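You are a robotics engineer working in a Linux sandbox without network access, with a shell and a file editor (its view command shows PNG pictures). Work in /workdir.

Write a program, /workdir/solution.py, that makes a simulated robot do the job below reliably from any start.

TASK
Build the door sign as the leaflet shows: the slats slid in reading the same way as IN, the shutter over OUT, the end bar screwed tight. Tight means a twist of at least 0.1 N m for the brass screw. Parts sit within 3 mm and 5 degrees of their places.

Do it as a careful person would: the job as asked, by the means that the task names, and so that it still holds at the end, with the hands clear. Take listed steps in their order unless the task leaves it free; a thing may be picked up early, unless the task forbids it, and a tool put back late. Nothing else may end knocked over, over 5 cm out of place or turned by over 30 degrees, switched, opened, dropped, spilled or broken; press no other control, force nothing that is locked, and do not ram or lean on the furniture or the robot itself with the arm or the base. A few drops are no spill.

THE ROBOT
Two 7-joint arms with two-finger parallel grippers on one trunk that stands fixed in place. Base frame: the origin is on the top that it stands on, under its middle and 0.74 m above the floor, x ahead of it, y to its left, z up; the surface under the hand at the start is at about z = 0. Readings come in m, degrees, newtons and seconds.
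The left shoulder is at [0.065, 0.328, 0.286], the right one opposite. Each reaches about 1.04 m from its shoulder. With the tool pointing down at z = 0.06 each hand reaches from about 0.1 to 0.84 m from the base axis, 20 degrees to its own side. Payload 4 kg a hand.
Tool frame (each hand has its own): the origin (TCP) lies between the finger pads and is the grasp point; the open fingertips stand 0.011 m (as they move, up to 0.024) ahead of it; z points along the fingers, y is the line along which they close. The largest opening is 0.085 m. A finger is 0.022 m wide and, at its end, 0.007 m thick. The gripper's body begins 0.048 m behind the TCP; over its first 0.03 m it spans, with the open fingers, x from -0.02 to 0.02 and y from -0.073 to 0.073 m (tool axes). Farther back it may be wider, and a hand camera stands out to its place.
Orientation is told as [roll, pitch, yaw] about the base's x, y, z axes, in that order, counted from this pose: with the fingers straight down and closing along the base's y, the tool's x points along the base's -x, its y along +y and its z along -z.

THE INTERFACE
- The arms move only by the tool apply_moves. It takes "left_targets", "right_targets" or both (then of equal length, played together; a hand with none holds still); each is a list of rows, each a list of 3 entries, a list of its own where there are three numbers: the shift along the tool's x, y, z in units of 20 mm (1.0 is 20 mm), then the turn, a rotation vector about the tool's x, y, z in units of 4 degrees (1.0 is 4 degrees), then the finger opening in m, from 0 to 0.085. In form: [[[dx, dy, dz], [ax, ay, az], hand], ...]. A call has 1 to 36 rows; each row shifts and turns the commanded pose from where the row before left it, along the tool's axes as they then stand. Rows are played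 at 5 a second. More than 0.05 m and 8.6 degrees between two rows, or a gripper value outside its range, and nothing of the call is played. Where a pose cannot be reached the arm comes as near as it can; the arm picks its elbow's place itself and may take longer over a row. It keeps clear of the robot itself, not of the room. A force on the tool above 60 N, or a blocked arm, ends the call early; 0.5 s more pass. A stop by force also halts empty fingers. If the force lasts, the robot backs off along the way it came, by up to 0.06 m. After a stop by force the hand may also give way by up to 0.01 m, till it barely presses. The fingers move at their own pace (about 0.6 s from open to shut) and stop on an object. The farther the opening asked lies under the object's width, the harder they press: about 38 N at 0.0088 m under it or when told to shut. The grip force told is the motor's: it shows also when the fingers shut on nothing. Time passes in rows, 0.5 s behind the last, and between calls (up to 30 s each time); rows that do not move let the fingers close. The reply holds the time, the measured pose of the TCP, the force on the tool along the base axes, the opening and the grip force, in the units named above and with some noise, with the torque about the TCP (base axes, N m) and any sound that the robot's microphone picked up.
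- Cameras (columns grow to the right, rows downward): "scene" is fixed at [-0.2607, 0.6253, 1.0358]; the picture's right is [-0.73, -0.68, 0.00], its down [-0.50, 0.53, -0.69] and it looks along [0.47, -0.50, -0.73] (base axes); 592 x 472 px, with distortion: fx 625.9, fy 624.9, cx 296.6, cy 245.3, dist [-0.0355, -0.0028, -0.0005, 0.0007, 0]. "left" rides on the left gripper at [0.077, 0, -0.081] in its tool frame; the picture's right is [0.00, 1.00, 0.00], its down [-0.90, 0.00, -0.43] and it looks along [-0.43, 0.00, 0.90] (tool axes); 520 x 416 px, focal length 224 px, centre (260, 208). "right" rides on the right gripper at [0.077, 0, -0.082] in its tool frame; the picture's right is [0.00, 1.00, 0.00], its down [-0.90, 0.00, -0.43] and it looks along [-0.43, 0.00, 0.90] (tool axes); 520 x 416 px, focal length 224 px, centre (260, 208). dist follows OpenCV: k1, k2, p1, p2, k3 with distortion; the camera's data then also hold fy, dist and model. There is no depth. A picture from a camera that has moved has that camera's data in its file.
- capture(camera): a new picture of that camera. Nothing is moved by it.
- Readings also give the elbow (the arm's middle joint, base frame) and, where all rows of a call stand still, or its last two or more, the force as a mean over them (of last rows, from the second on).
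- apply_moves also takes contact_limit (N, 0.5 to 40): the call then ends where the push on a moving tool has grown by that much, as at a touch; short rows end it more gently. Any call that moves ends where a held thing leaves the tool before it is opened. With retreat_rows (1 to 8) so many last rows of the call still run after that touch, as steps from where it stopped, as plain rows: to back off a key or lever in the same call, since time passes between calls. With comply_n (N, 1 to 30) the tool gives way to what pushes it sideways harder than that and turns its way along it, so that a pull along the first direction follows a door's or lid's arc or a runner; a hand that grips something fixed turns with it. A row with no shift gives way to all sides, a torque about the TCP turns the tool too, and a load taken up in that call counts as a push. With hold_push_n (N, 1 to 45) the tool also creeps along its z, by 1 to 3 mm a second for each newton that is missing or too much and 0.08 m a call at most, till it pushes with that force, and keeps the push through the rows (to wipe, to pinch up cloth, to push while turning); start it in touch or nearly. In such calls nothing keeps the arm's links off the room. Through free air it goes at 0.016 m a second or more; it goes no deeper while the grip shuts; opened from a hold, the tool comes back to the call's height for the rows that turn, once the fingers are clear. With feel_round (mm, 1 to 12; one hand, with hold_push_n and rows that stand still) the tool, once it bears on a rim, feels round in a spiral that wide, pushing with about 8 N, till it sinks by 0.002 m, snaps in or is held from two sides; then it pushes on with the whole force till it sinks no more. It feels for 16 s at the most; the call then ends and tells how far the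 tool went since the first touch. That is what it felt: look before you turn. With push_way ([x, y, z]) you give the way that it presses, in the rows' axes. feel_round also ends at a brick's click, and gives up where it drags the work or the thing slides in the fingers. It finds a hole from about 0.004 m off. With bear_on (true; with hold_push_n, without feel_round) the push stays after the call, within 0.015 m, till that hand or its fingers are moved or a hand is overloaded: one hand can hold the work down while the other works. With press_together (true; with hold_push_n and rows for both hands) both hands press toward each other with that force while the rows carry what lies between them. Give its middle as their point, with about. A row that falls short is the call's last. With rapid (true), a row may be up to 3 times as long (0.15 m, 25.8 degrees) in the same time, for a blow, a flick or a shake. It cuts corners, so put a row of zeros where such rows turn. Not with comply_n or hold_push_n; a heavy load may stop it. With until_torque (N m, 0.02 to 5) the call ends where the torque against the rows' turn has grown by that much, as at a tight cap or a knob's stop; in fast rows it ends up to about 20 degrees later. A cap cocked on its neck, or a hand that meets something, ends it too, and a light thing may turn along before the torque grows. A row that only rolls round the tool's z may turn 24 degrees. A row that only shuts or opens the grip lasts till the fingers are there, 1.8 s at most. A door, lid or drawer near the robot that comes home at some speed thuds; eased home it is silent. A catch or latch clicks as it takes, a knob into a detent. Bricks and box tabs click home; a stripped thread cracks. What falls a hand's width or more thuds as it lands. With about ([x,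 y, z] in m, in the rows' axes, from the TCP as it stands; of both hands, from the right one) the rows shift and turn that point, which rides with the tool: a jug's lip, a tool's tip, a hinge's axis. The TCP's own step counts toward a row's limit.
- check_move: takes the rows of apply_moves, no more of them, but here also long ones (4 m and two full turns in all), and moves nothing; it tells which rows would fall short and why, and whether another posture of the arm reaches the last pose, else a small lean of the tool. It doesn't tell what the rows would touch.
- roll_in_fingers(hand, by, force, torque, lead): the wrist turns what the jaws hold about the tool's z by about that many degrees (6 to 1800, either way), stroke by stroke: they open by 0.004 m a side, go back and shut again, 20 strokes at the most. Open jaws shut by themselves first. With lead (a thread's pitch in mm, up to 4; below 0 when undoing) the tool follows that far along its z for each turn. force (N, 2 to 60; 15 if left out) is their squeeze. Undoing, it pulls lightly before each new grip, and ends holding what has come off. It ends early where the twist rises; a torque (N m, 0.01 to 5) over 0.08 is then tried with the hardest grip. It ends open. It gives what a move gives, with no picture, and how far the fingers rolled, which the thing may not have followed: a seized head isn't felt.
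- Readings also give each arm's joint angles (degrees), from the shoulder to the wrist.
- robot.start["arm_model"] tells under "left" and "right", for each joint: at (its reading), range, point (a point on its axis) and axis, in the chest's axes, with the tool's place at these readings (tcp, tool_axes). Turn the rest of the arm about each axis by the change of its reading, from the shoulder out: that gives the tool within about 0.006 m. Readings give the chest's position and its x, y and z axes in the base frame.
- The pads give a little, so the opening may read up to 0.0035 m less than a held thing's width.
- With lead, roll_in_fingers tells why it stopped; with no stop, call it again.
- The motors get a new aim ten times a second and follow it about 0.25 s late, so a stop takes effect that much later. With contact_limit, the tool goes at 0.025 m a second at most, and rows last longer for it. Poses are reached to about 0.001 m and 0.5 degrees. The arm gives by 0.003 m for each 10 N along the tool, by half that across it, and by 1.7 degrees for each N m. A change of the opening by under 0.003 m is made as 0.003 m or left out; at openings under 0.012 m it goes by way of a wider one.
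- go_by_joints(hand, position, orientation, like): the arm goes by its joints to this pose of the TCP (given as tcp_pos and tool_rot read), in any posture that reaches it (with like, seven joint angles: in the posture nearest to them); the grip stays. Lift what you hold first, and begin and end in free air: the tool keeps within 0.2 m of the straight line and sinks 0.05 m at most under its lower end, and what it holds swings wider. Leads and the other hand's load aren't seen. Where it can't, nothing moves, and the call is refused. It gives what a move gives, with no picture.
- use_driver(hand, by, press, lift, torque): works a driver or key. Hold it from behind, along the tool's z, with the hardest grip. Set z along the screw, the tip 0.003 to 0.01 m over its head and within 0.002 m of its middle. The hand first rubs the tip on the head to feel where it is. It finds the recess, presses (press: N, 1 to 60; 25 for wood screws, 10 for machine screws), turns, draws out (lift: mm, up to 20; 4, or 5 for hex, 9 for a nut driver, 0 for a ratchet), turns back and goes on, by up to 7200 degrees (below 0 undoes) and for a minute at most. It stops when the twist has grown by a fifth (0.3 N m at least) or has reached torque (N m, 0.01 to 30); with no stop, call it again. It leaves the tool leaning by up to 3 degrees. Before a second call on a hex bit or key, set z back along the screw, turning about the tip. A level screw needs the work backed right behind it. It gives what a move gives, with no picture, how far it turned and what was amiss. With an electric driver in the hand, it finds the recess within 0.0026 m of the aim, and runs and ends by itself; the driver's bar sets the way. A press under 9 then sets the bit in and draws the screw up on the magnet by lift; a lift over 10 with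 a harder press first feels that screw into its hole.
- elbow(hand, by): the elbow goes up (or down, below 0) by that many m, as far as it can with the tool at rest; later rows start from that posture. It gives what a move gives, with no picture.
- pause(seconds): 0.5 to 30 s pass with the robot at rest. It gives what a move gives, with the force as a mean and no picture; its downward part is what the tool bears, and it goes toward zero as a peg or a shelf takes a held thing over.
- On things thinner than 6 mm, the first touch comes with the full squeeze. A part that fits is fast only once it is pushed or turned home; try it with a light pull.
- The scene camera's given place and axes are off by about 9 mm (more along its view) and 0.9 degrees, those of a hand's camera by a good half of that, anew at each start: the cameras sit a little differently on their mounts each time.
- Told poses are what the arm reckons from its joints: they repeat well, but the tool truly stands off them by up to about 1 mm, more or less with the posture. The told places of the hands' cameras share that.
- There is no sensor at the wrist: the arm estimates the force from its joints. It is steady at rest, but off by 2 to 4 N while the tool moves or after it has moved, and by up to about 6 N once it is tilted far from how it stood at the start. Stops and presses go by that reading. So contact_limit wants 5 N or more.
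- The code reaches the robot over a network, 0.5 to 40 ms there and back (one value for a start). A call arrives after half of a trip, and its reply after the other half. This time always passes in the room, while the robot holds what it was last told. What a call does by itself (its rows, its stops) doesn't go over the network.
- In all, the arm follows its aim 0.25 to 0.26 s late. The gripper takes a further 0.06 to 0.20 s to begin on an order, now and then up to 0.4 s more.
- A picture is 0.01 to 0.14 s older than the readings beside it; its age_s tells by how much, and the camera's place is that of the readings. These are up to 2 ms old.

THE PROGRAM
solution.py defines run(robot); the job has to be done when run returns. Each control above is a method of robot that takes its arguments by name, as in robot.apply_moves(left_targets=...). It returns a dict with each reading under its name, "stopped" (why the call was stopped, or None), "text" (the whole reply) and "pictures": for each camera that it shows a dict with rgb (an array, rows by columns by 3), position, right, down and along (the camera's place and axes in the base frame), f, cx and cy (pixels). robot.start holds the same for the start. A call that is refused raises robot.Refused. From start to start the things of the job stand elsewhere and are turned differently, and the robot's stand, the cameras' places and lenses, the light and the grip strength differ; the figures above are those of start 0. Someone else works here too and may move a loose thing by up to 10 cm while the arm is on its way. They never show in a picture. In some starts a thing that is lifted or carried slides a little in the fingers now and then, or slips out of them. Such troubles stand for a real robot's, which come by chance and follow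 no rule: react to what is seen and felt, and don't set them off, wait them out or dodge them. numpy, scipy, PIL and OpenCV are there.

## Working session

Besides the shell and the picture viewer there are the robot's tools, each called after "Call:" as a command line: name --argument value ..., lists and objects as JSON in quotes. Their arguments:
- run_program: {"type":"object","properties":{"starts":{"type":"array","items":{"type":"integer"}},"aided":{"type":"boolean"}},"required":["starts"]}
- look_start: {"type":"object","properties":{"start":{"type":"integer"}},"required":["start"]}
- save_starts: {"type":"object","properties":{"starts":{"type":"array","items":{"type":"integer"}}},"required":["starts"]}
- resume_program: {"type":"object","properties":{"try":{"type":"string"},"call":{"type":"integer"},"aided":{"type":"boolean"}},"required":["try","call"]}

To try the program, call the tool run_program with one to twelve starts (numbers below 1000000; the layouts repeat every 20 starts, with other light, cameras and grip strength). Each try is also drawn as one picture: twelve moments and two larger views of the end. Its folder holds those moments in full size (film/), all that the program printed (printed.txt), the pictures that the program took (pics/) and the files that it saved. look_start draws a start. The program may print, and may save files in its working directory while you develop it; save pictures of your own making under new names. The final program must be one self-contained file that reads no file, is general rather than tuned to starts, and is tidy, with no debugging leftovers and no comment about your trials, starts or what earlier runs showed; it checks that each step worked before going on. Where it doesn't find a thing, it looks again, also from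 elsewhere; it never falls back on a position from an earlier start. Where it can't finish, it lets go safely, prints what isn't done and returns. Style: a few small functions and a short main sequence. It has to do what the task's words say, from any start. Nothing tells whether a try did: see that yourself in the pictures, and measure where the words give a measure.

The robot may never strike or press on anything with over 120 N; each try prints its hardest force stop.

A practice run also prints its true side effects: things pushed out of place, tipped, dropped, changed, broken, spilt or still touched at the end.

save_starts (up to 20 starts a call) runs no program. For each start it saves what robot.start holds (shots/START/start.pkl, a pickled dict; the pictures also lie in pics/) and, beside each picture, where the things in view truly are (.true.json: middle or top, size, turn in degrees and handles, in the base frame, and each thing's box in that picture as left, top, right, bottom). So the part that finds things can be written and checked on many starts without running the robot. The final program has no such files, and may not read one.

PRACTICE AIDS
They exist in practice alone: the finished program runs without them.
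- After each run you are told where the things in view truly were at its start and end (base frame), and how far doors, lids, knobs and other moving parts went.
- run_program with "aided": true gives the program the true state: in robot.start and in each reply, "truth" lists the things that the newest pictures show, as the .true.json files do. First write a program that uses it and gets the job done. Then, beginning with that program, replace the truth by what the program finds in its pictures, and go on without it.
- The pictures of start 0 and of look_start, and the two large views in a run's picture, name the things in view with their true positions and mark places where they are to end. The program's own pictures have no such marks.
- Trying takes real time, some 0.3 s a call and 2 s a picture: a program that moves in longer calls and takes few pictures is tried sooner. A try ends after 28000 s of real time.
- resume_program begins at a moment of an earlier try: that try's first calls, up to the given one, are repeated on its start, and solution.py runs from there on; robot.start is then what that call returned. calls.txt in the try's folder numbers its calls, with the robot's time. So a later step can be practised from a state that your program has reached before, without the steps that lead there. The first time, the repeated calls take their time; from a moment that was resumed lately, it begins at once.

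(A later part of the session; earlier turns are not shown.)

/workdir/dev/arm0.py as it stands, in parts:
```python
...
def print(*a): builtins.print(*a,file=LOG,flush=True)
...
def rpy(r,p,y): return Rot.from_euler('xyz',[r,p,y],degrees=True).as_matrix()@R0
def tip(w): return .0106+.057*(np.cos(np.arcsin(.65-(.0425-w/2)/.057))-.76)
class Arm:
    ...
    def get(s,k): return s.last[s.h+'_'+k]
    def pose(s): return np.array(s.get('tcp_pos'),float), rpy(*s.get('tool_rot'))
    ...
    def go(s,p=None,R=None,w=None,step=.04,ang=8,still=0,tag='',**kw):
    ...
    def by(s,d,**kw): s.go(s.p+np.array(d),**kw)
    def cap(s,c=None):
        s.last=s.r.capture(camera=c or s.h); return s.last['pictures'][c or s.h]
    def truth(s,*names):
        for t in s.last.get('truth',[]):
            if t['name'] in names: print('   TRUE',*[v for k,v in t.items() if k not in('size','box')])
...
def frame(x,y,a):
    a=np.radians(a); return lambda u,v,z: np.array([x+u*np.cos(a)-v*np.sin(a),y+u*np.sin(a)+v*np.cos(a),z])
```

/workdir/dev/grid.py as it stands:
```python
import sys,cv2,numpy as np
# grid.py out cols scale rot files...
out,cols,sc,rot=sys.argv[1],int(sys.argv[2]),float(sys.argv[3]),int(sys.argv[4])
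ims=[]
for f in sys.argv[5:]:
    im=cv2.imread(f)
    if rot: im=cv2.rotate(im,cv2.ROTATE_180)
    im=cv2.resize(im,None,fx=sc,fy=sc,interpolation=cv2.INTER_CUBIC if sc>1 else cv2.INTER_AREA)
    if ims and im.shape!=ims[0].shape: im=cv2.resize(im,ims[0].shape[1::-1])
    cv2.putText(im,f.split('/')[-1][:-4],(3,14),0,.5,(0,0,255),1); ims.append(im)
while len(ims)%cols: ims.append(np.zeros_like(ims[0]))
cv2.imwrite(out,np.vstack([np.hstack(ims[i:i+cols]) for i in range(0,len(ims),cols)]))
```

```bash
cd /workdir; grep -v "^ r \[" runs/007_start0/log.txt | cut -c1-130
```

```text
 l [300.  500.2 330.4] err [0.  0.2 0.4] [-0.3 -0.1  0.1] F [-0.6, -0.6, -0.3] M [0.14, -0.22, 0.08] w 0.0853 0.1 q [ 74 -39  64 1
shut r [468.  160.4  27.2] err [ 0.   0.4 -0.8] [-0.3 -0.  -0. ] F [0.0, -0.8, 0.3] M [0.02, 0.09, 0.06] w 0.0249 37.2 q [47 61 -8
rails r [244.6 104.6  48.9] err [-0.2  0.   3.7] [-0.3  0.1 -0.1] F [0.4, 1.0, 1.4] M [-0.33, 0.15, 0.03] w 0.0249 37.8 q [ 62  42
rail height 0.0217
   TRUE door sign board [0.21, 0.083, 0.012] -88.0 0 [0.0, 0.024]
   TRUE name slat [0.251, -0.06, 0.037] -88.0 0 [0.031, 0.043]
===== 0.3 0
 height -0.00020000000000000226
in r [250.6 -42.1  43.3] err [ 0.6  0.3 -0.7] [ 0.2 -0.1  0.3] F [0.3, -0.4, 0.9] M [0.13, 0.11, 0.02] w 0.0249 37.2 q [ 50  32  -
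 height 9.99999999999994e-05
   TRUE door sign board [0.21, 0.083, 0.012] -88.0 0 [0.0, 0.024]
   TRUE name slat [0.251, -0.042, 0.021] -88.0 0 [0.015, 0.028]
   TRUE door sign board [0.21, 0.083, 0.012] -88.0 0 [0.0, 0.024]
===== 0 0
 height -0.00020000000000000226
in r [250.5 -42.6  43.4] err [ 0.5 -0.2 -0.1] [ 0.1 -0.1  0.3] F [0.0, -1.2, 0.0] M [0.16, 0.01, -0.09] w 0.0249 38.2 q [ 50  32  
 height 0.00020000000000000226
   TRUE door sign board [0.21, 0.083, 0.012] -88.0 0 [0.0, 0.024]
   TRUE name slat [0.251, -0.043, 0.021] -88.0 0 [0.015, 0.028]
   TRUE door sign board [0.21, 0.083, 0.012] -88.0 0 [0.0, 0.024]
===== 0.7 0
 height 0.0009000000000000015
in r [250.5 -42.8  43.7] err [ 0.5 -0.4 -1.1] [-0.1 -0.1  0.3] F [0.7, -0.2, -2.6] M [-0.11, 0.15, -0.02] w 0.0249 37.7 q [ 50  32
 height 0.0005000000000000039
   TRUE door sign board [0.21, 0.085, 0.012] -88.0 0 [0.0, 0.024]
   TRUE name slat [0.251, -0.043, 0.022] -88.0 0 [0.016, 0.028]
   TRUE door sign board [0.21, 0.085, 0.012] -88.0 0 [0.0, 0.024]
===== 1.1 0
 height 0.001299999999999999
in r [250.9 -41.4  43.6] err [ 0.7 -0.7 -1.6] [-0.1 -0.1  0.3] F [-0.3, -0.8, -1.2] M [-0.06, -0.15, -0.12] w 0.0249 37.8 q [ 50  
 height 0.00040000000000000105
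   TRUE door sign board [0.21, 0.087, 0.012] -87.0 0 [0.0, 0.024]
   TRUE name slat [0.251, -0.041, 0.022] -88.0 0 [0.016, 0.028]
   TRUE door sign board [0.21, 0.086, 0.012] -87.0 0 [0.0, 0.024]
===== 1.6 0
 height 0.002400000000000003
in r [252.6 -40.6  44.8] err [ 0.3 -1.6 -1.1] [-0.1 -0.2  0.1] F [-0.8, -0.9, -3.5] M [-0.07, -0.07, -0.01] w 0.0249 37.7 q [ 50  
 height 0.0016000000000000007
   TRUE door sign board [0.209, 0.091, 0.012] -86.0 0 [0.0, 0.024]
   TRUE name slat [0.252, -0.041, 0.023] -87.0 0 [0.017, 0.029]
   TRUE door sign board [0.209, 0.091, 0.012] -86.0 0 [0.0, 0.024]
===== 2.2 0
 height 0.0024999999999999988
in r [254.3 -35.   45.2] err [ 0.8 -1.8 -0.8] [ 0.2 -0.2  0.1] F [0.2, -2.3, 0.4] M [0.06, 0.09, 0.03] w 0.0249 38.1 q [ 50  33  -
 height 0.0019999999999999983
   TRUE door sign board [0.207, 0.1, 0.012] -85.0 0 [0.0, 0.024]
   TRUE name slat [0.254, -0.035, 0.02] -86.0 3 [0.011, 0.03]
   TRUE door sign board [0.207, 0.1, 0.012] -85.0 0 [0.0, 0.024]
===== -0.5 0
 height 0.0009000000000000015
in r [255.4 -26.4  44.8] err [ 1.7 -3.   3.7] [ 0.5 -0.3 -0.2] F [0.4, -5.1, 10.6] M [0.06, 0.18, -0.04] w 0.0249 38.8 q [ 50  33 
 height 0.0016000000000000007
   TRUE door sign board [0.205, 0.108, 0.012] -84.0 0 [0.0, 0.024]
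   TRUE name slat [0.256, -0.026, 0.02] -85.0 3 [0.01, 0.03]
   TRUE door sign board [0.205, 0.108, 0.012] -84.0 0 [0.0, 0.024]
===== -1 0
 height 0.0007999999999999986
in r [255.9 -18.1  44.7] err [ 2.1 -3.5  4.6] [ 0.4 -0.2  0.1] F [0.2, -6.9, 12.5] M [0.16, 0.01, 0.04] w 0.0249 37.6 q [ 50  34 -
 height 0.0014999999999999979
   TRUE door sign board [0.203, 0.116, 0.012] -83.0 0 [0.0, 0.024]
   TRUE name slat [0.256, -0.018, 0.02] -84.0 3 [0.01, 0.03]
   TRUE door sign board [0.203, 0.116, 0.012] -83.0 0 [0.0, 0.024]
===== 0.4 1.5
 height 0.0009000000000000015
in r [256.5  -9.4  44.8] err [ 1.1 -3.9  1.8] [ 0.5 -0.   0.1] F [-0.3, -4.0, 7.7] M [-0.03, -0.11, -0.04] w 0.0249 37.4 q [ 51  3
 height 0.0016000000000000007
   TRUE door sign board [0.2, 0.123, 0.012] -82.0 0 [0.0, 0.024]
   TRUE name slat [0.257, -0.009, 0.02] -83.0 4 [0.01, 0.03]
   TRUE door sign board [0.2, 0.123, 0.012] -82.0 0 [0.0, 0.024]
===== 0.4 -2.5
 height 0.0010000000000000044
in r [251.5  -2.9  44.5] err [ 0.9 -4.8  1.5] [ 0.1 -0.3  0.1] F [0.0, -3.6, 5.7] M [0.07, -0.1, 0.02] w 0.0249 38.1 q [ 52  35 -1
 height 0.001299999999999999
   TRUE door sign board [0.199, 0.131, 0.012] -82.0 0 [0.0, 0.024]
   TRUE name slat [0.252, -0.003, 0.02] -82.0 3 [0.01, 0.03]
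   TRUE door sign board [0.199, 0.131, 0.012] -82.0 0 [0.0, 0.024]
```

```bash
cd /workdir
python3 - <<'E'
s=open('dev/arm0.py').read()
s=s.replace("    def cap(","""    def fine(s,p,R=None,n=3,tag='',**kw):
        R=s.R if R is None else R; p0=s.pose()[0]
        for i in range(1,n+1):
            m,M=s.pose(); e=m-s.p if i>1 else 0*m; E=M@s.R.T if i>1 else np.eye(3)
            s.go(p0+(np.array(p)-p0)*i/n-np.clip(e,-.001,.001),E.T@R,step=.003,tag='#',**kw)
        m,M=s.pose(); print(tag,'FINE',np.round((m-p)*1e3,2),np.round(np.degrees(Rot.from_matrix(M@R.T).as_rotvec()),2),s.get('ft_force'))
    def cap(""")
open('dev/arm0.py','w').write(s)
E
cat dev/arm0.py > solution.py; cat >> solution.py <<'E'
def run(robot):
    l=Arm(robot,'left'); a=Arm(robot,'right')
    l.go([.30,.5,.33],rpy(0,0,60))
    yaw=-87.97; B=frame(.2098,.0833,yaw); S=frame(.4777,-.0247,96.76); tp=tip(.017); R=rpy(0,0,-83.24)
    a.go(S(0,0,.1),R,w=.035); a.go(S(0,0,tp+.024),step=.02); a.fine(S(0,0,tp+.012),R); a.go(w=0,tag='shut'); z0=a.pose()[0][2]; a.cap(); a.by([0,0,.05],step=.02)
    R=rpy(0,0,yaw-90)
    a.go(B(.07,0,.08),R); a.go(B(.07,0,z0+.03)); a.cap(); a.truth('end bar')
    l.go([.26,.25,.15],rpy(0,0,0),step=.04); l.go([.26,.25,.15],rpy(0,0,-45));  l.go([.22,.17,.09],rpy(0,-30,-90)); l.cap(); l.go([.26,.25,.2]); l.go([.30,.5,.33],rpy(0,0,0))
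    for dx,dy in ((0,0),(.4,0),(-.4,0),(0,.5),(0,-.5),(.8,0),(-.8,0),(0,1),(0,-1),(1.3,0),(-1.3,0)):
        print('=====',dx,dy)
        a.go(B(.07+dx/1e3,dy/1e3,z0+.026),R); a.fine(B(.07+dx/1e3,dy/1e3,z0+.017),R)
        a.by([0,0,-.0035],step=.001,tag='down'); print('   depth',round((z0+.016-a.pose()[0][2])*1e3,2)); a.truth('end bar','door sign board')
    a.go(B(.07,0,z0+.026),R); a.fine(B(.07,0,z0+.017),R); a.by([0,0,-.002],step=.001,tag='down'); a.go(w=.03); a.by([0,0,.03]); a.cap(); a.truth('end bar','door sign board')
E
```

```text
(no output)
```

Call:
run_program --starts '[0]' --aided true

```text
start 0: the program ran to its end; ended at 78 s after 81 calls; force stops 0; side effects: none; picture: runs/008_start0/film.png
truly, at the start (base frame, m): door sign board middle [0.21, 0.083, 0.012], turned -88.0 degrees; name slat middle [0.468, 0.16, 0.006], turned -90.0 degrees; hours slat middle [0.373, 0.062, 0.006], turned 118.0 degrees; shutter middle [0.34, -0.152, 0.011], turned 117.0 degrees; end bar middle [0.478, -0.025, 0.008], turned 7.0 degrees; brass screw middle [0.382, 0.208, 0.004], turned 147.0 degrees; screw holder middle [0.418, -0.135, 0.009], turned -90.0 degrees; leaflet middle [0.632, 0.07, 0.133], turned -90.0 degrees; cross screwdriver middle [0.218, 0.29, 0.015], turned -156.0 degrees; letter c middle [0.441, 0.401, 0.008], turned -104.0 degrees; mug middle [0.65, -0.31, 0.048], turned 130.0 degrees; letter e middle [0.433, 0.48, 0.008], turned -84.0 degrees; letter i middle [0.441, 0.56, 0.008], turned -110.0 degrees
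truly, at the end (base frame, m): door sign board middle [0.21, 0.084, 0.012], turned -88.0 degrees; name slat middle [0.468, 0.16, 0.006], turned -90.0 degrees; hours slat middle [0.373, 0.062, 0.006], turned 118.0 degrees; shutter middle [0.34, -0.152, 0.011], turned 117.0 degrees; end bar middle [0.212, 0.015, 0.018], turned -88.0 degrees; brass screw middle [0.382, 0.208, 0.004], turned 147.0 degrees; screw holder middle [0.418, -0.135, 0.009], turned -90.0 degrees; cross screwdriver middle [0.218, 0.29, 0.015], turned -156.0 degrees; letter e middle [0.433, 0.48, 0.008], turned -84.0 degrees; letter i middle [0.441, 0.56, 0.008], turned -110.0 degrees; letter c middle [0.441, 0.401, 0.008], turned -104.0 degrees; leaflet middle [0.632, 0.07, 0.133], turned -90.0 degrees
```

```bash
cd /workdir; grep -v "^ r \[\|^# " runs/008_start0/log.txt | cut -c1-100; cd runs/008_start0/pics;  python3 /workdir/dev/grid.py /workdir/pics/a.png 2 1.6 0 $(ls *.png | tail -4)
```

```text
 l [299.6 500.8 330.5] err [-0.4  0.8  0.5] [-0.2  0.2  0.2] F [-0.2, -0.4, 0.9] M [0.12, -0.11, 0.0
 FINE [-0.1 -0.2 -1.1] [-0.28 -0.23 -0.36] [-0.1, 0.0, 0.5]
shut r [477.2 -24.9  36.2] err [-0.6 -0.1 -0.3] [-0.1 -0.  -0.1] F [-0.1, 0.0, 0.1] M [-0.11, -0.1, 
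   TRUE end bar [0.212, 0.013, 0.037] -88.0 0 [0.029, 0.045]
 l [259.9 249.8 150.3] err [-0.1 -0.2  0.3] [ 0.2  0.1 -0.1] F [0.9, -1.2, 0.5] M [0.11, 0.05, 0.03]
 l [260.  249.6 150. ] err [ 0.  -0.4  0. ] [-0.1 -0.1 -0.2] F [1.3, 0.6, 2.6] M [-0.1, 0.09, 0.06] 
 l [252.9 233.8 138.2] err [32.9 63.8 48.2] [22.9  9.6 35.2] F [-1.6, 1.6, 2.3] M [-0.19, -0.31, 0.0
 l [259.  250.3 199.6] err [-1.   0.3 -0.4] [-0.1  0.1  0.1] F [0.2, -1.1, 1.1] M [0.11, -0.02, -0.0
 l [298.7 501.3 329.9] err [-1.3  1.3 -0.1] [-0.2  0.  -0.1] F [-0.5, 0.4, 0.9] M [0.03, -0.26, 0.07
===== 0 0
 FINE [-0.18 -0.54 -0.  ] [0.   0.   0.17] [0.1, -0.3, -0.6]
down r [212.2  13.2  49.1] err [-0.2 -0.2 -1. ] [0.2 0.  0.2] F [0.4, 1.1, -0.4] M [-0.12, 0.13, -0.
   depth 3.1
   TRUE door sign board [0.21, 0.083, 0.012] -88.0 0 [0.0, 0.024]
   TRUE end bar [0.213, 0.013, 0.021] -88.0 0 [0.013, 0.029]
===== 0.4 0
 FINE [ 0.61  0.36 -0.  ] [0.   0.   0.27] [-0.8, 0.2, 0.1]
down r [212.6  13.   49.2] err [ 0.1 -0.7 -0.9] [0.  0.  0.1] F [-0.9, 0.3, 1.0] M [-0.06, 0.05, 0.1
   depth 3.0
   TRUE door sign board [0.21, 0.083, 0.012] -88.0 0 [0.0, 0.024]
   TRUE end bar [0.213, 0.013, 0.021] -88.0 0 [0.013, 0.029]
===== -0.4 0
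 FINE [-0.17  0.16 -0.5 ] [0.   0.   0.27] [0.5, 0.2, -0.3]
down r [212.4  13.6  50. ] err [ 0.7 -0.6 -0.1] [0.  0.  0.1] F [0.7, 1.0, -0.1] M [-0.27, 0.09, 0.0
   depth 2.2
   TRUE door sign board [0.21, 0.083, 0.012] -88.0 0 [0.0, 0.024]
   TRUE end bar [0.213, 0.014, 0.022] -88.0 0 [0.014, 0.03]
===== 0 0.5
 FINE [ 0.02  0.24 -0.4 ] [-0.1   0.1  -0.23] [-0.5, -0.6, -0.7]
down r [212.8  13.3  49.7] err [ 0.1 -0.6 -0.5] [-0.1  0.2 -0.2] F [-1.1, -0.1, -0.6] M [0.02, 0.03,
   depth 2.5
   TRUE door sign board [0.21, 0.083, 0.012] -88.0 0 [0.0, 0.024]
   TRUE end bar [0.213, 0.013, 0.022] -88.0 0 [0.013, 0.03]
===== 0 -0.5
 FINE [-0.18  0.87  0.2 ] [0.   0.   0.27] [-0.4, 0.4, -0.7]
down r [211.5  13.4  49. ] err [ 0.3 -0.7 -1.3] [-0.2  0.2  0. ] F [0.2, -0.3, -0.5] M [-0.05, 0.12,
   depth 3.2
   TRUE door sign board [0.21, 0.083, 0.012] -88.0 0 [0.0, 0.024]
   TRUE end bar [0.212, 0.014, 0.021] -88.0 0 [0.013, 0.029]
===== 0.8 0
 FINE [ 0.29 -0.34  0.2 ] [ 0.31 -0.29  0.17] [0.0, 0.8, -0.8]
down r [212.6  12.7  49.9] err [ 0.6  0.2 -0.8] [ 0.2 -0.1  0. ] F [0.8, 1.3, -1.1] M [-0.08, 0.26, 
   depth 2.3
   TRUE door sign board [0.21, 0.083, 0.012] -88.0 0 [0.0, 0.024]
   TRUE end bar [0.213, 0.013, 0.022] -88.0 1 [0.013, 0.03]
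===== -0.8 0
 FINE [ 0.15 -0.54 -0.1 ] [-0.    0.1   0.17] [0.3, 0.5, -0.5]
down r [212.2  13.4  50.3] err [-0.  -1.1  0. ] [-0.1  0.2  0. ] F [0.2, -1.0, 1.1] M [-0.14, 0.14, 
   depth 1.9
   TRUE door sign board [0.21, 0.083, 0.012] -88.0 0 [0.0, 0.024]
   TRUE end bar [0.213, 0.013, 0.022] -88.0 0 [0.014, 0.03]
===== 0 1
 FINE [ 0.62  0.52 -0.1 ] [-0.    0.1   0.07] [-1.0, -0.2, 0.0]
down r [213.1  13.7  50.5] err [-0.7 -0.7 -0.2] [-0.   0.3 -0.1] F [-1.2, -0.5, 1.9] M [-0.02, 0.07,
   depth 1.7
   TRUE door sign board [0.21, 0.083, 0.012] -88.0 0 [0.0, 0.024]
   TRUE end bar [0.213, 0.014, 0.022] -88.0 0 [0.014, 0.031]
===== 0 -1
 FINE [-0.28 -0.61 -0.2 ] [-0.    0.1  -0.43] [0.0, 0.8, -0.1]
down r [211.8  13.2  50.6] err [ 0.5 -0.5 -0.1] [-0.   0.4  0. ] F [0.8, 0.1, 2.1] M [-0.05, 0.18, 0
   depth 1.6
   TRUE door sign board [0.21, 0.083, 0.012] -88.0 0 [0.0, 0.024]
   TRUE end bar [0.212, 0.013, 0.022] -88.0 0 [0.014, 0.03]
===== 1.3 0
 FINE [0.17 0.66 0.4 ] [-0.29 -0.31  0.17] [0.1, 0.1, -0.3]
down r [212.5  12.6  48.6] err [ 0.   0.  -1.9] [-0.2 -0.1  0. ] F [-0.6, 0.2, -0.7] M [-0.1, -0.12,
   depth 3.6
   TRUE door sign board [0.21, 0.083, 0.012] -88.0 0 [0.0, 0.024]
   TRUE end bar [0.213, 0.013, 0.02] -88.0 1 [0.012, 0.029]
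===== -1.3 0
 FINE [ 0.47  0.06 -0.  ] [-0.    0.1   0.27] [-0.2, -1.5, 0.6]
down r [211.9  14.7  49.4] err [-0.6 -0.3 -1.3] [-0.1  0.2  0. ] F [-0.1, -1.0, -0.1] M [-0.03, -0.0
   depth 2.8
   TRUE door sign board [0.21, 0.084, 0.012] -88.0 0 [0.0, 0.024]
   TRUE end bar [0.212, 0.015, 0.021] -88.0 0 [0.013, 0.029]
 FINE [-0.28 -0.34 -0.2 ] [-0.    0.1   0.37] [-1.0, -0.6, -0.2]
down r [212.2  13.7  51.2] err [-0.2  0.  -1. ] [-0.   0.3  0.1] F [-0.6, -0.4, -0.2] M [0.02, -0.07
   TRUE door sign board [0.21, 0.084, 0.012] -88.0 0 [0.0, 0.024]
   TRUE end bar [0.212, 0.015, 0.018] -88.0 0 [0.01, 0.026]
```

View /workdir/pics/a.png

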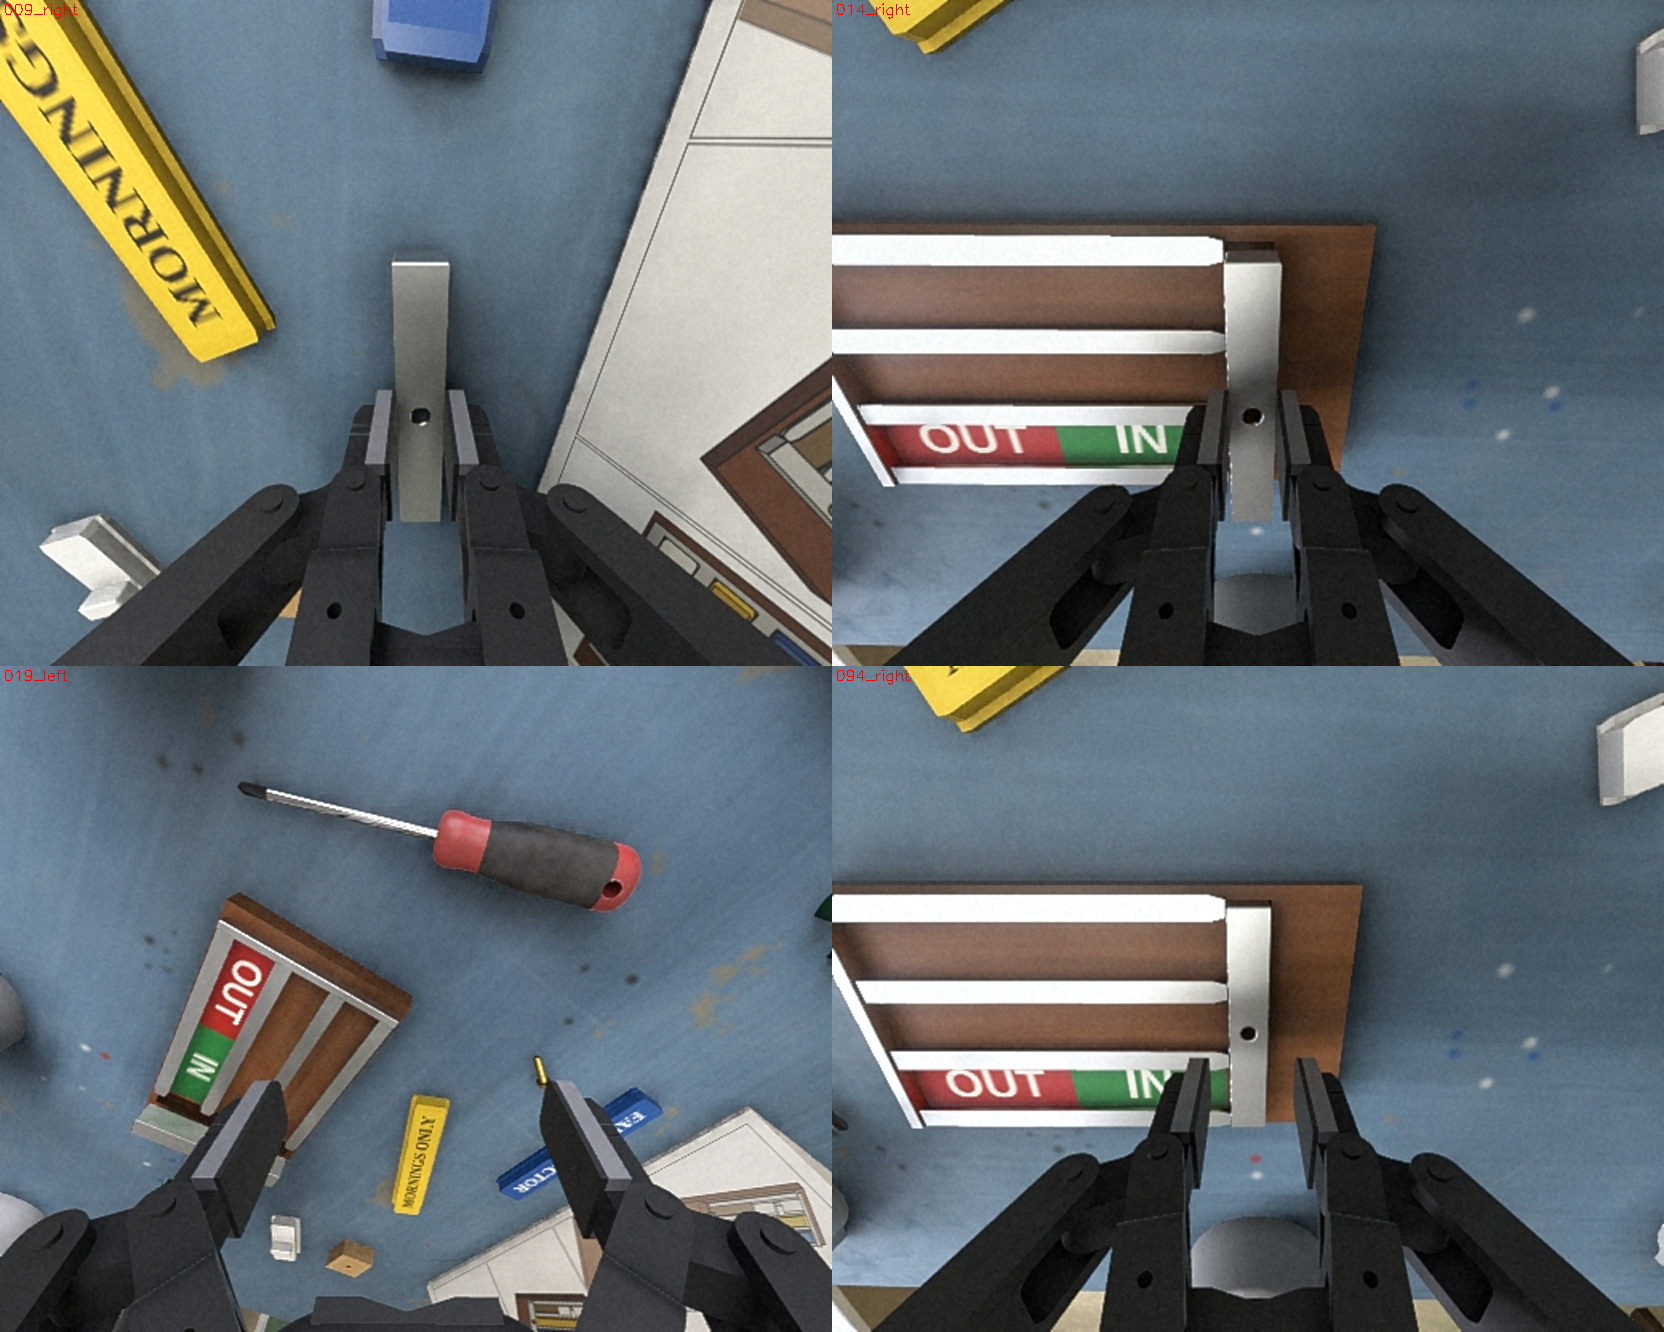

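```bash
cd /workdir
tail -3 runs/008_start0/calls.txt | cut -c1-200; cat dev/arm0.py > solution.py; cat >> solution.py <<'E'
def run(robot):
    l=Arm(robot,'left'); a=Arm(robot,'right')
    yaw=-87.97; B=frame(.2099,.0842,yaw); S=frame(.382,.208,147)
    a.go(a.p+[0,0,.1],w=.022)
    R=rpy(0,45,-33); head=np.array([-.008,0,.0212])
    a.go(S(-.011,0,.15)-R@head,rpy(0,20,-100)); a.go(S(-.011,0,.1)-R@head,R); a.go(S(-.011,0,.02)-R@head,R); a.cap()
    a.go(S(-.011,0,.0)-R@head,R,step=.002,contact_limit=6,tag='touch'); print('head z',(a.pose()[0]+R@head)[2])
    a.by([0,0,.0012]); a.go(w=0,tag='shut'); a.truth('brass screw'); a.cap(); a.by([0,0,.06],step=.02); a.truth('brass screw'); a.cap()
    R=rpy(0,-37,-178)
    a.go(B(.07,0,.12)-R@head,rpy(0,0,-100)); a.go(B(.07,0,.09)-R@head,R); a.go(B(.07,0,.0263+.024+.004)-R@head,R); a.cap(); a.truth('brass screw','end bar'); print(B(.07,0,.0263+.004+.013))
    a.by([0,0,-.012],step=.001,contact_limit=6,tag='in'); a.cap(); a.truth('brass screw','end bar','door sign board')
    a.go(w=.02); a.by([0,0,.05]); a.truth('brass screw','end bar','door sign board')
    R=rpy(0,0,-178); a.go(B(.07,0,.1),R); a.cap(); a.truth('brass screw')
E
```

```text
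79 77.1 s apply_moves
80 77.8 s apply_moves
81 77.8 s capture
```

Call:
resume_program --try "008_start0" --call 81 --aided true

```text
start 0: the program ran to its end; ended at 103 s after 21 calls; force stops 0; side effects: none; picture: runs/009_start0/film.png
truly, at the start (base frame, m): door sign board middle [0.21, 0.083, 0.012], turned -88.0 degrees; name slat middle [0.468, 0.16, 0.006], turned -90.0 degrees; hours slat middle [0.373, 0.062, 0.006], turned 118.0 degrees; shutter middle [0.34, -0.152, 0.011], turned 117.0 degrees; end bar middle [0.478, -0.025, 0.008], turned 7.0 degrees; brass screw middle [0.382, 0.208, 0.004], turned 147.0 degrees; screw holder middle [0.418, -0.135, 0.009], turned -90.0 degrees; leaflet middle [0.632, 0.07, 0.133], turned -90.0 degrees; cross screwdriver middle [0.218, 0.29, 0.015], turned -156.0 degrees; letter c middle [0.441, 0.401, 0.008], turned -104.0 degrees; mug middle [0.65, -0.31, 0.048], turned 130.0 degrees; letter e middle [0.433, 0.48, 0.008], turned -84.0 degrees; letter i middle [0.441, 0.56, 0.008], turned -110.0 degrees
truly, at the end (base frame, m): door sign board middle [0.21, 0.084, 0.012], turned -88.0 degrees; name slat middle [0.468, 0.16, 0.006], turned -90.0 degrees; hours slat middle [0.373, 0.062, 0.006], turned 118.0 degrees; shutter middle [0.34, -0.152, 0.011], turned 117.0 degrees; end bar middle [0.212, 0.015, 0.018], turned -88.0 degrees; brass screw middle [0.383, 0.269, 0.004], turned 91.0 degrees; screw holder middle [0.418, -0.135, 0.009], turned -90.0 degrees; cross screwdriver middle [0.218, 0.29, 0.015], turned -156.0 degrees; letter e middle [0.433, 0.48, 0.008], turned -84.0 degrees; letter i middle [0.441, 0.56, 0.008], turned -110.0 degrees; letter c middle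 [0.441, 0.401, 0.008], turned -104.0 degrees; name board middle [0.298, 0.68, 0.013], turned -90.0 degrees; letter a middle [0.433, 0.64, 0.008], turned -80.0 degrees; leaflet middle [0.632, 0.07, 0.133], turned -90.0 degrees; letter m middle [0.441, 0.72, 0.008], turned -95.0 degrees
```

```bash
cd /workdir; d=$(ls -d runs/* | tail -1); cat $d/log.txt | cut -c1-170; cd $d/pics;  python3 /workdir/dev/grid.py /workdir/pics/a.png 3 1.15 0 $(ls *right.png | tail -6)
```

```text
 r [212.1  13.8 180.7] err [-0.3  0.6 -0.6] [ 0.1 -0.1 -0.1] F [0.9, -0.3, -0.8] M [0.07, 0.11, 0.03] w 0.0215 0.0 q [ 82  18  21 111  -8  52 -55] t 79.0  []
 r [399.3 196.3 169.4] err [ 0.2 -0.6 -1.2] [-0.2 -0.1 -0.2] F [-0.4, -0.2, -1.3] M [-0.02, -0.25, 0.06] w 0.0215 0.1 q [50 38 -5 82 -8 42 31] t 81.7  []
 r [399.1 196.8 120.1] err [ 0.  -0.1 -0.5] [-0.1 -0.  -0.1] F [0.4, 0.2, 0.7] M [-0.01, -0.07, 0.05] w 0.0215 0.0 q [ 25  69 -39  50  -8  77 105] t 84.0  []
 r [398.7 197.   39.4] err [-0.4  0.1 -1.2] [-0.3 -0.1  0. ] F [0.2, 0.6, 0.3] M [-0.15, 0.12, -0.02] w 0.0215 0.1 q [ 25  76 -38  51  -6  72 109] t 85.0  []
touch r [398.9 197.3  24.9] err [-0.2  0.4  4.3] [-0.3 -0.2 -0.1] F [0.8, 0.4, 2.6] M [-0.2, 0.01, 0.21] w 0.0215 0.1 q [ 25  77 -38  50  -6  71 110] t 87.7 stopped in ro
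head z 0.00425248198935281
 r [399.  197.2  25.5] err [ 0.1 -0.1 -0.6] [-0.1  0.   0.1] F [1.1, 0.1, 0.9] M [-0.21, 0.13, 0.26] w 0.0215 0.1 q [ 25  77 -38  50  -6  71 109] t 88.4  []
shut r [399.  197.2  25.4] err [ 0.1 -0.1 -0.7] [-0.1  0.   0.1] F [1.2, 0.1, 1.0] M [-0.2, 0.12, 0.27] w 0.0 30.3 q [ 25  77 -38  50  -6  71 109] t 89.5  []
   TRUE brass screw [0.383, 0.269, 0.004] 91.0 82 [-0.004, 0.012]
 r [398.9 196.2  86.1] err [ 0.  -1.1  0. ] [-0.1 -0.1  0. ] F [0.0, 0.4, 0.5] M [-0.01, -0.13, 0.03] w 0.0 30.3 q [ 25  72 -38  51  -7  75 106] t 90.6  []
   TRUE brass screw [0.383, 0.269, 0.004] 91.0 82 [-0.004, 0.012]
 r [231.8  14.4 132.3] err [ 0.3 -0.5  0.2] [ 0.2  0.2 -0.1] F [0.0, 0.8, -0.1] M [-0.18, 0.07, -0.03] w 0.0 30.6 q [ 72  24  12 114  -8  43  24] t 93.4  []
 r [231.9  14.6 101.8] err [ 0.4 -0.3 -0.3] [ 0.2  0.  -0.1] F [0.6, -0.1, 0.7] M [-0.01, 0.2, -0.13] w 0.0 30.6 q [ 57  46  21  95 -37  78 -16] t 96.1  []
 r [231.6  14.2  65.9] err [ 0.1 -0.7 -0.5] [0.2 0.  0.2] F [0.1, 0.4, -0.5] M [-0.07, 0.42, 0.0] w 0.0 30.6 q [ 56  49  20  96 -38  74 -14] t 96.8  []
   TRUE end bar [0.212, 0.015, 0.018] -88.0 0 [0.01, 0.026]
   TRUE brass screw [0.383, 0.269, 0.004] 91.0 82 [-0.004, 0.012]
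[0.21237959 0.01424393 0.0433    ]
in r [231.8  14.3  53.5] err [ 0.3 -0.6 -0.9] [ 0.2 -0.1  0.1] F [0.7, 0.1, 0.5] M [-0.1, 0.21, -0.17] w 0.0 30.9 q [ 56  51  19  96 -38  73 -14] t 99.7  []
   TRUE door sign board [0.21, 0.084, 0.012] -88.0 0 [0.0, 0.024]
   TRUE end bar [0.212, 0.015, 0.018] -88.0 0 [0.01, 0.026]
   TRUE brass screw [0.383, 0.269, 0.004] 91.0 82 [-0.004, 0.012]
 r [231.8  14.4  53.5] err [ 0.3 -0.5 -0.9] [ 0.2 -0.1  0.1] F [0.6, 0.2, 0.6] M [-0.1, 0.2, -0.17] w 0.02 0.1 q [ 56  51  19  96 -38  73 -14] t 100.8  []
 r [231.5  13.8 104.3] err [-0.  -1.1 -0.1] [ 0.2 -0.2  0.1] F [0.4, 0.7, -0.4] M [-0.13, 0.33, -0.1] w 0.02 0.0 q [ 58  45  21  95 -36  78 -16] t 101.8  []
   TRUE door sign board [0.21, 0.084, 0.012] -88.0 0 [0.0, 0.024]
   TRUE end bar [0.212, 0.015, 0.018] -88.0 0 [0.01, 0.026]
   TRUE brass screw [0.383, 0.269, 0.004] 91.0 82 [-0.004, 0.012]
 r [212.7  14.3 100.3] err [0.3 0.1 0.3] [ 0.2  0.  -0.4] F [0.5, 0.4, -0.3] M [-0.16, 0.15, -0.01] w 0.02 0.1 q [ 90  29  34 118 -25  40 -39] t 103.3  []
   TRUE brass screw [0.383, 0.269, 0.004] 91.0 82 [-0.004, 0.012]
```

View /workdir/pics/a.png

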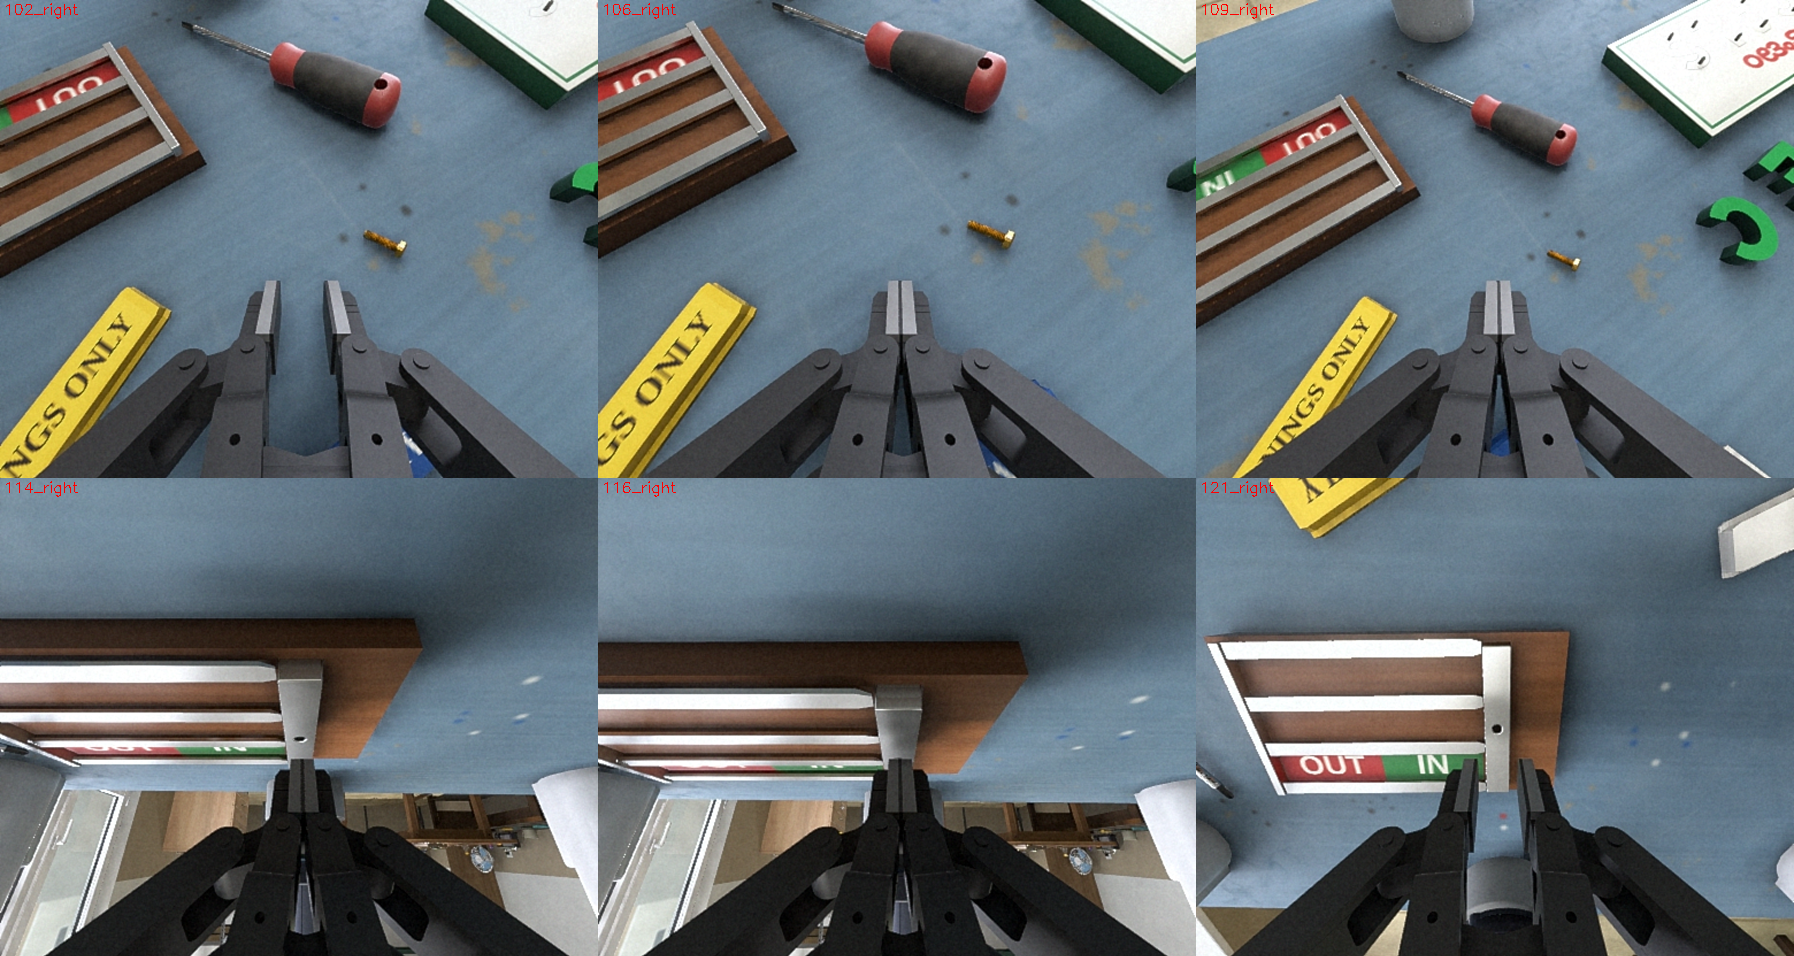

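```bash
cd /workdir
cat dev/arm0.py > solution.py; cat >> solution.py <<'E'
RC=Rot.from_euler('xyz',[-25.45,0,90],degrees=True).as_matrix()
def findscrew(a,near):
    p=a.cap(); t,R=a.pose(); o=t+R@np.array([.08115,-.00153,-.08314]); Rc=R@RC@Rot.from_rotvec(np.radians([.62,-.03,.03])).as_matrix()
    im=p['rgb'].astype(float); m=((im[...,0]-im[...,2])/(im[...,0]+im[...,2]+10)>.25).astype('u1')
    n,lab,st,c=cv2.connectedComponentsWithStats(m); best=None
    for i in range(1,n):
        v,u=np.nonzero(lab==i); d=np.c_[(u-259.5)/224.2,(v-207.5)/224.2,np.ones(len(u))]@Rc.T; X=(o+d*((.0038-o[2])/d[:,2:]))[:,:2]
        if len(X)<40 or np.linalg.norm(X.mean(0)-near)>.1: continue
        ax=np.linalg.svd(X-X.mean(0),full_matrices=False)[2][0]; s=(X-X.mean(0))@ax
        if not .02<np.ptp(s)<.032: continue
        if s.max()<-s.min(): ax=-ax; s=-s
        c=X.mean(0)+ax*(s.max()+s.min())/2; print('screw',c,np.degrees(np.arctan2(ax[1],ax[0])),np.ptp(s)); best=c[0],c[1],np.degrees(np.arctan2(ax[1],ax[0]))
    return best
def run(robot):
    l=Arm(robot,'left'); a=Arm(robot,'right')
    yaw=-87.97; B=frame(.2099,.0842,yaw); S=frame(.382,.208,147)
    a.go(a.p+[0,0,.1],w=.022)
    R=rpy(0,45,-33); head=np.array([-.008,0,.0212])
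    a.go(S(-.011,0,.15)-R@head,rpy(0,20,-100)); a.go(S(-.011,0,.1)-R@head,R); a.go(S(-.011,0,.02)-R@head,R)
    s=findscrew(a,[.383,.269]); S=frame(*s); R=rpy(0,45,s[2]-180); a.by([0,0,.03]); a.go(S(-.011,0,.03)-R@head,R); s=findscrew(a,[.383,.269]); S=frame(*s); R=rpy(0,45,s[2]-180); a.go(S(-.011,0,.015)-R@head,R)
    a.go(S(-.011,0,.0)-R@head,R,step=.002,contact_limit=6,tag='touch'); print('head z',(a.pose()[0]+R@head)[2])
    a.by([0,0,.0012]); a.go(w=0,tag='shut'); a.truth('brass screw'); a.cap(); a.by([0,0,.06],step=.02); a.truth('brass screw'); a.cap()
    R=rpy(0,-37,-178)
    a.go(B(.07,0,.12)-R@head,rpy(0,0,-80)); a.go(B(.07,0,.09)-R@head,R); a.go(B(.07,0,.0263+.024+.004)-R@head,R); a.cap(); a.truth('brass screw','end bar'); print(B(.07,0,.0263+.004+.013))
    a.by([0,0,-.012],step=.001,contact_limit=6,tag='in'); a.cap(); a.truth('brass screw','end bar','door sign board')
    a.go(w=.02); a.by([0,0,.05]); a.truth('brass screw','end bar','door sign board')
    R=rpy(0,0,-178); a.go(B(.07,0,.1),R); a.cap(); a.truth('brass screw')
E
```

```text
(no output)
```

Call:
resume_program --try "008_start0" --call 81 --aided true

```text
start 0: the program crashed; ended at 85 s after 5 calls; force stops 0; side effects: none; picture: runs/010_start0/film.png
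truly, at the start (base frame, m): door sign board middle [0.21, 0.083, 0.012], turned -88.0 degrees; name slat middle [0.468, 0.16, 0.006], turned -90.0 degrees; hours slat middle [0.373, 0.062, 0.006], turned 118.0 degrees; shutter middle [0.34, -0.152, 0.011], turned 117.0 degrees; end bar middle [0.478, -0.025, 0.008], turned 7.0 degrees; brass screw middle [0.382, 0.208, 0.004], turned 147.0 degrees; screw holder middle [0.418, -0.135, 0.009], turned -90.0 degrees; leaflet middle [0.632, 0.07, 0.133], turned -90.0 degrees; cross screwdriver middle [0.218, 0.29, 0.015], turned -156.0 degrees; letter c middle [0.441, 0.401, 0.008], turned -104.0 degrees; mug middle [0.65, -0.31, 0.048], turned 130.0 degrees; letter e middle [0.433, 0.48, 0.008], turned -84.0 degrees; letter i middle [0.441, 0.56, 0.008], turned -110.0 degrees
truly, at the end (base frame, m): door sign board middle [0.21, 0.084, 0.012], turned -88.0 degrees; name slat middle [0.468, 0.16, 0.006], turned -90.0 degrees; hours slat middle [0.373, 0.062, 0.006], turned 118.0 degrees; shutter middle [0.34, -0.152, 0.011], turned 117.0 degrees; end bar middle [0.212, 0.015, 0.018], turned -88.0 degrees; brass screw middle [0.383, 0.264, 0.004], turned 102.0 degrees; cross screwdriver middle [0.218, 0.29, 0.015], turned -156.0 degrees; letter c middle [0.441, 0.401, 0.008], turned -104.0 degrees; leaflet middle [0.632, 0.07, 0.133], turned -90.0 degrees; letter e middle [0.433, 0.48, 0.008], turned -84.0 degrees; screw holder middle [0.418, -0.135, 0.009], turned -90.0 degrees; letter i middle [0.441, 0.56, 0.008], turned -110.0 degrees; name board middle [0.298, 0.68, 0.013], turned -90.0 degrees; letter a middle [0.433, 0.64, 0.008], turned -80.0 degrees; insulating tape middle [0.66, 0.51, 0.01], turned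 90.0 degrees; letter m middle [0.441, 0.72, 0.008], turned -95.0 degrees
Traceback (most recent call last):
  File "solution.py", line 63, in run
    s=findscrew(a,[.383,.269]); S=frame(*s); R=rpy(0,45,s[2]-180); a.by([0,0,.03]); a.go(S(-.011,0,.03)-R@head,R); s=findscrew(a,[.383,.269]); S=frame(*s); R=rpy(0,45,s[2]-180); a.go(S(-.011,0,.015)-R@head,R)
  File "solution.py", line 46, in findscrew
    p=a.cap(); t,R=a.pose(); o=t+R@np.array([.08115,-.00153,-.08314]); Rc=R@RC@Rot.from_rotvec(np.radians([.62,-.03,.03])).as_matrix()
                   ~~~~~~^^
  File "solution.py", line 13, in pose
    def pose(s): return np.array(s.get('tcp_pos'),float), rpy(*s.get('tool_rot'))
                                 ~~~~~^^^^^^^^^^^
  File "solution.py", line 12, in get
    def get(s,k): return s.last[s.h+'_'+k]
                         ~~~~~~^^^^^^^^^^^
KeyError: 'right_tcp_pos'
```

```bash
cd /workdir; d=$(ls -d runs/* | tail -1); cat $d/log.txt | cut -c1-170; cd $d/pics;  python3 /workdir/dev/grid.py /workdir/pics/a.png 3 1.15 0 $(ls *right.png | tail -6)
```

```text
 r [212.   13.5 181.3] err [-0.7  0.2 -0. ] [ 0.1 -0.1  0. ] F [1.0, 0.0, -0.8] M [0.03, 0.13, 0.04] w 0.0215 0.0 q [ 82  18  21 111  -8  52 -55] t 79.0  []
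 r [398.3 196.9 169.6] err [-0.8 -0.  -1. ] [-0.   0.   0.1] F [-0.7, 0.3, -1.3] M [-0.01, -0.3, 0.06] w 0.0215 0.0 q [49 38 -6 82 -8 42 32] t 81.7  []
 r [398.8 197.2 120.1] err [-0.3  0.3 -0.5] [ 0.1 -0.3 -0.1] F [0.4, 0.1, 0.7] M [0.0, 0.03, 0.05] w 0.0215 0.2 q [ 25  69 -39  51  -8  77 105] t 84.1  []
 r [399.4 197.2  39.9] err [ 0.3  0.3 -0.7] [-0.1 -0.  -0.1] F [0.5, 0.2, 0.7] M [-0.14, 0.07, -0.04] w 0.0215 0.0 q [ 25  76 -38  51  -6  72 109] t 85.0  []
```

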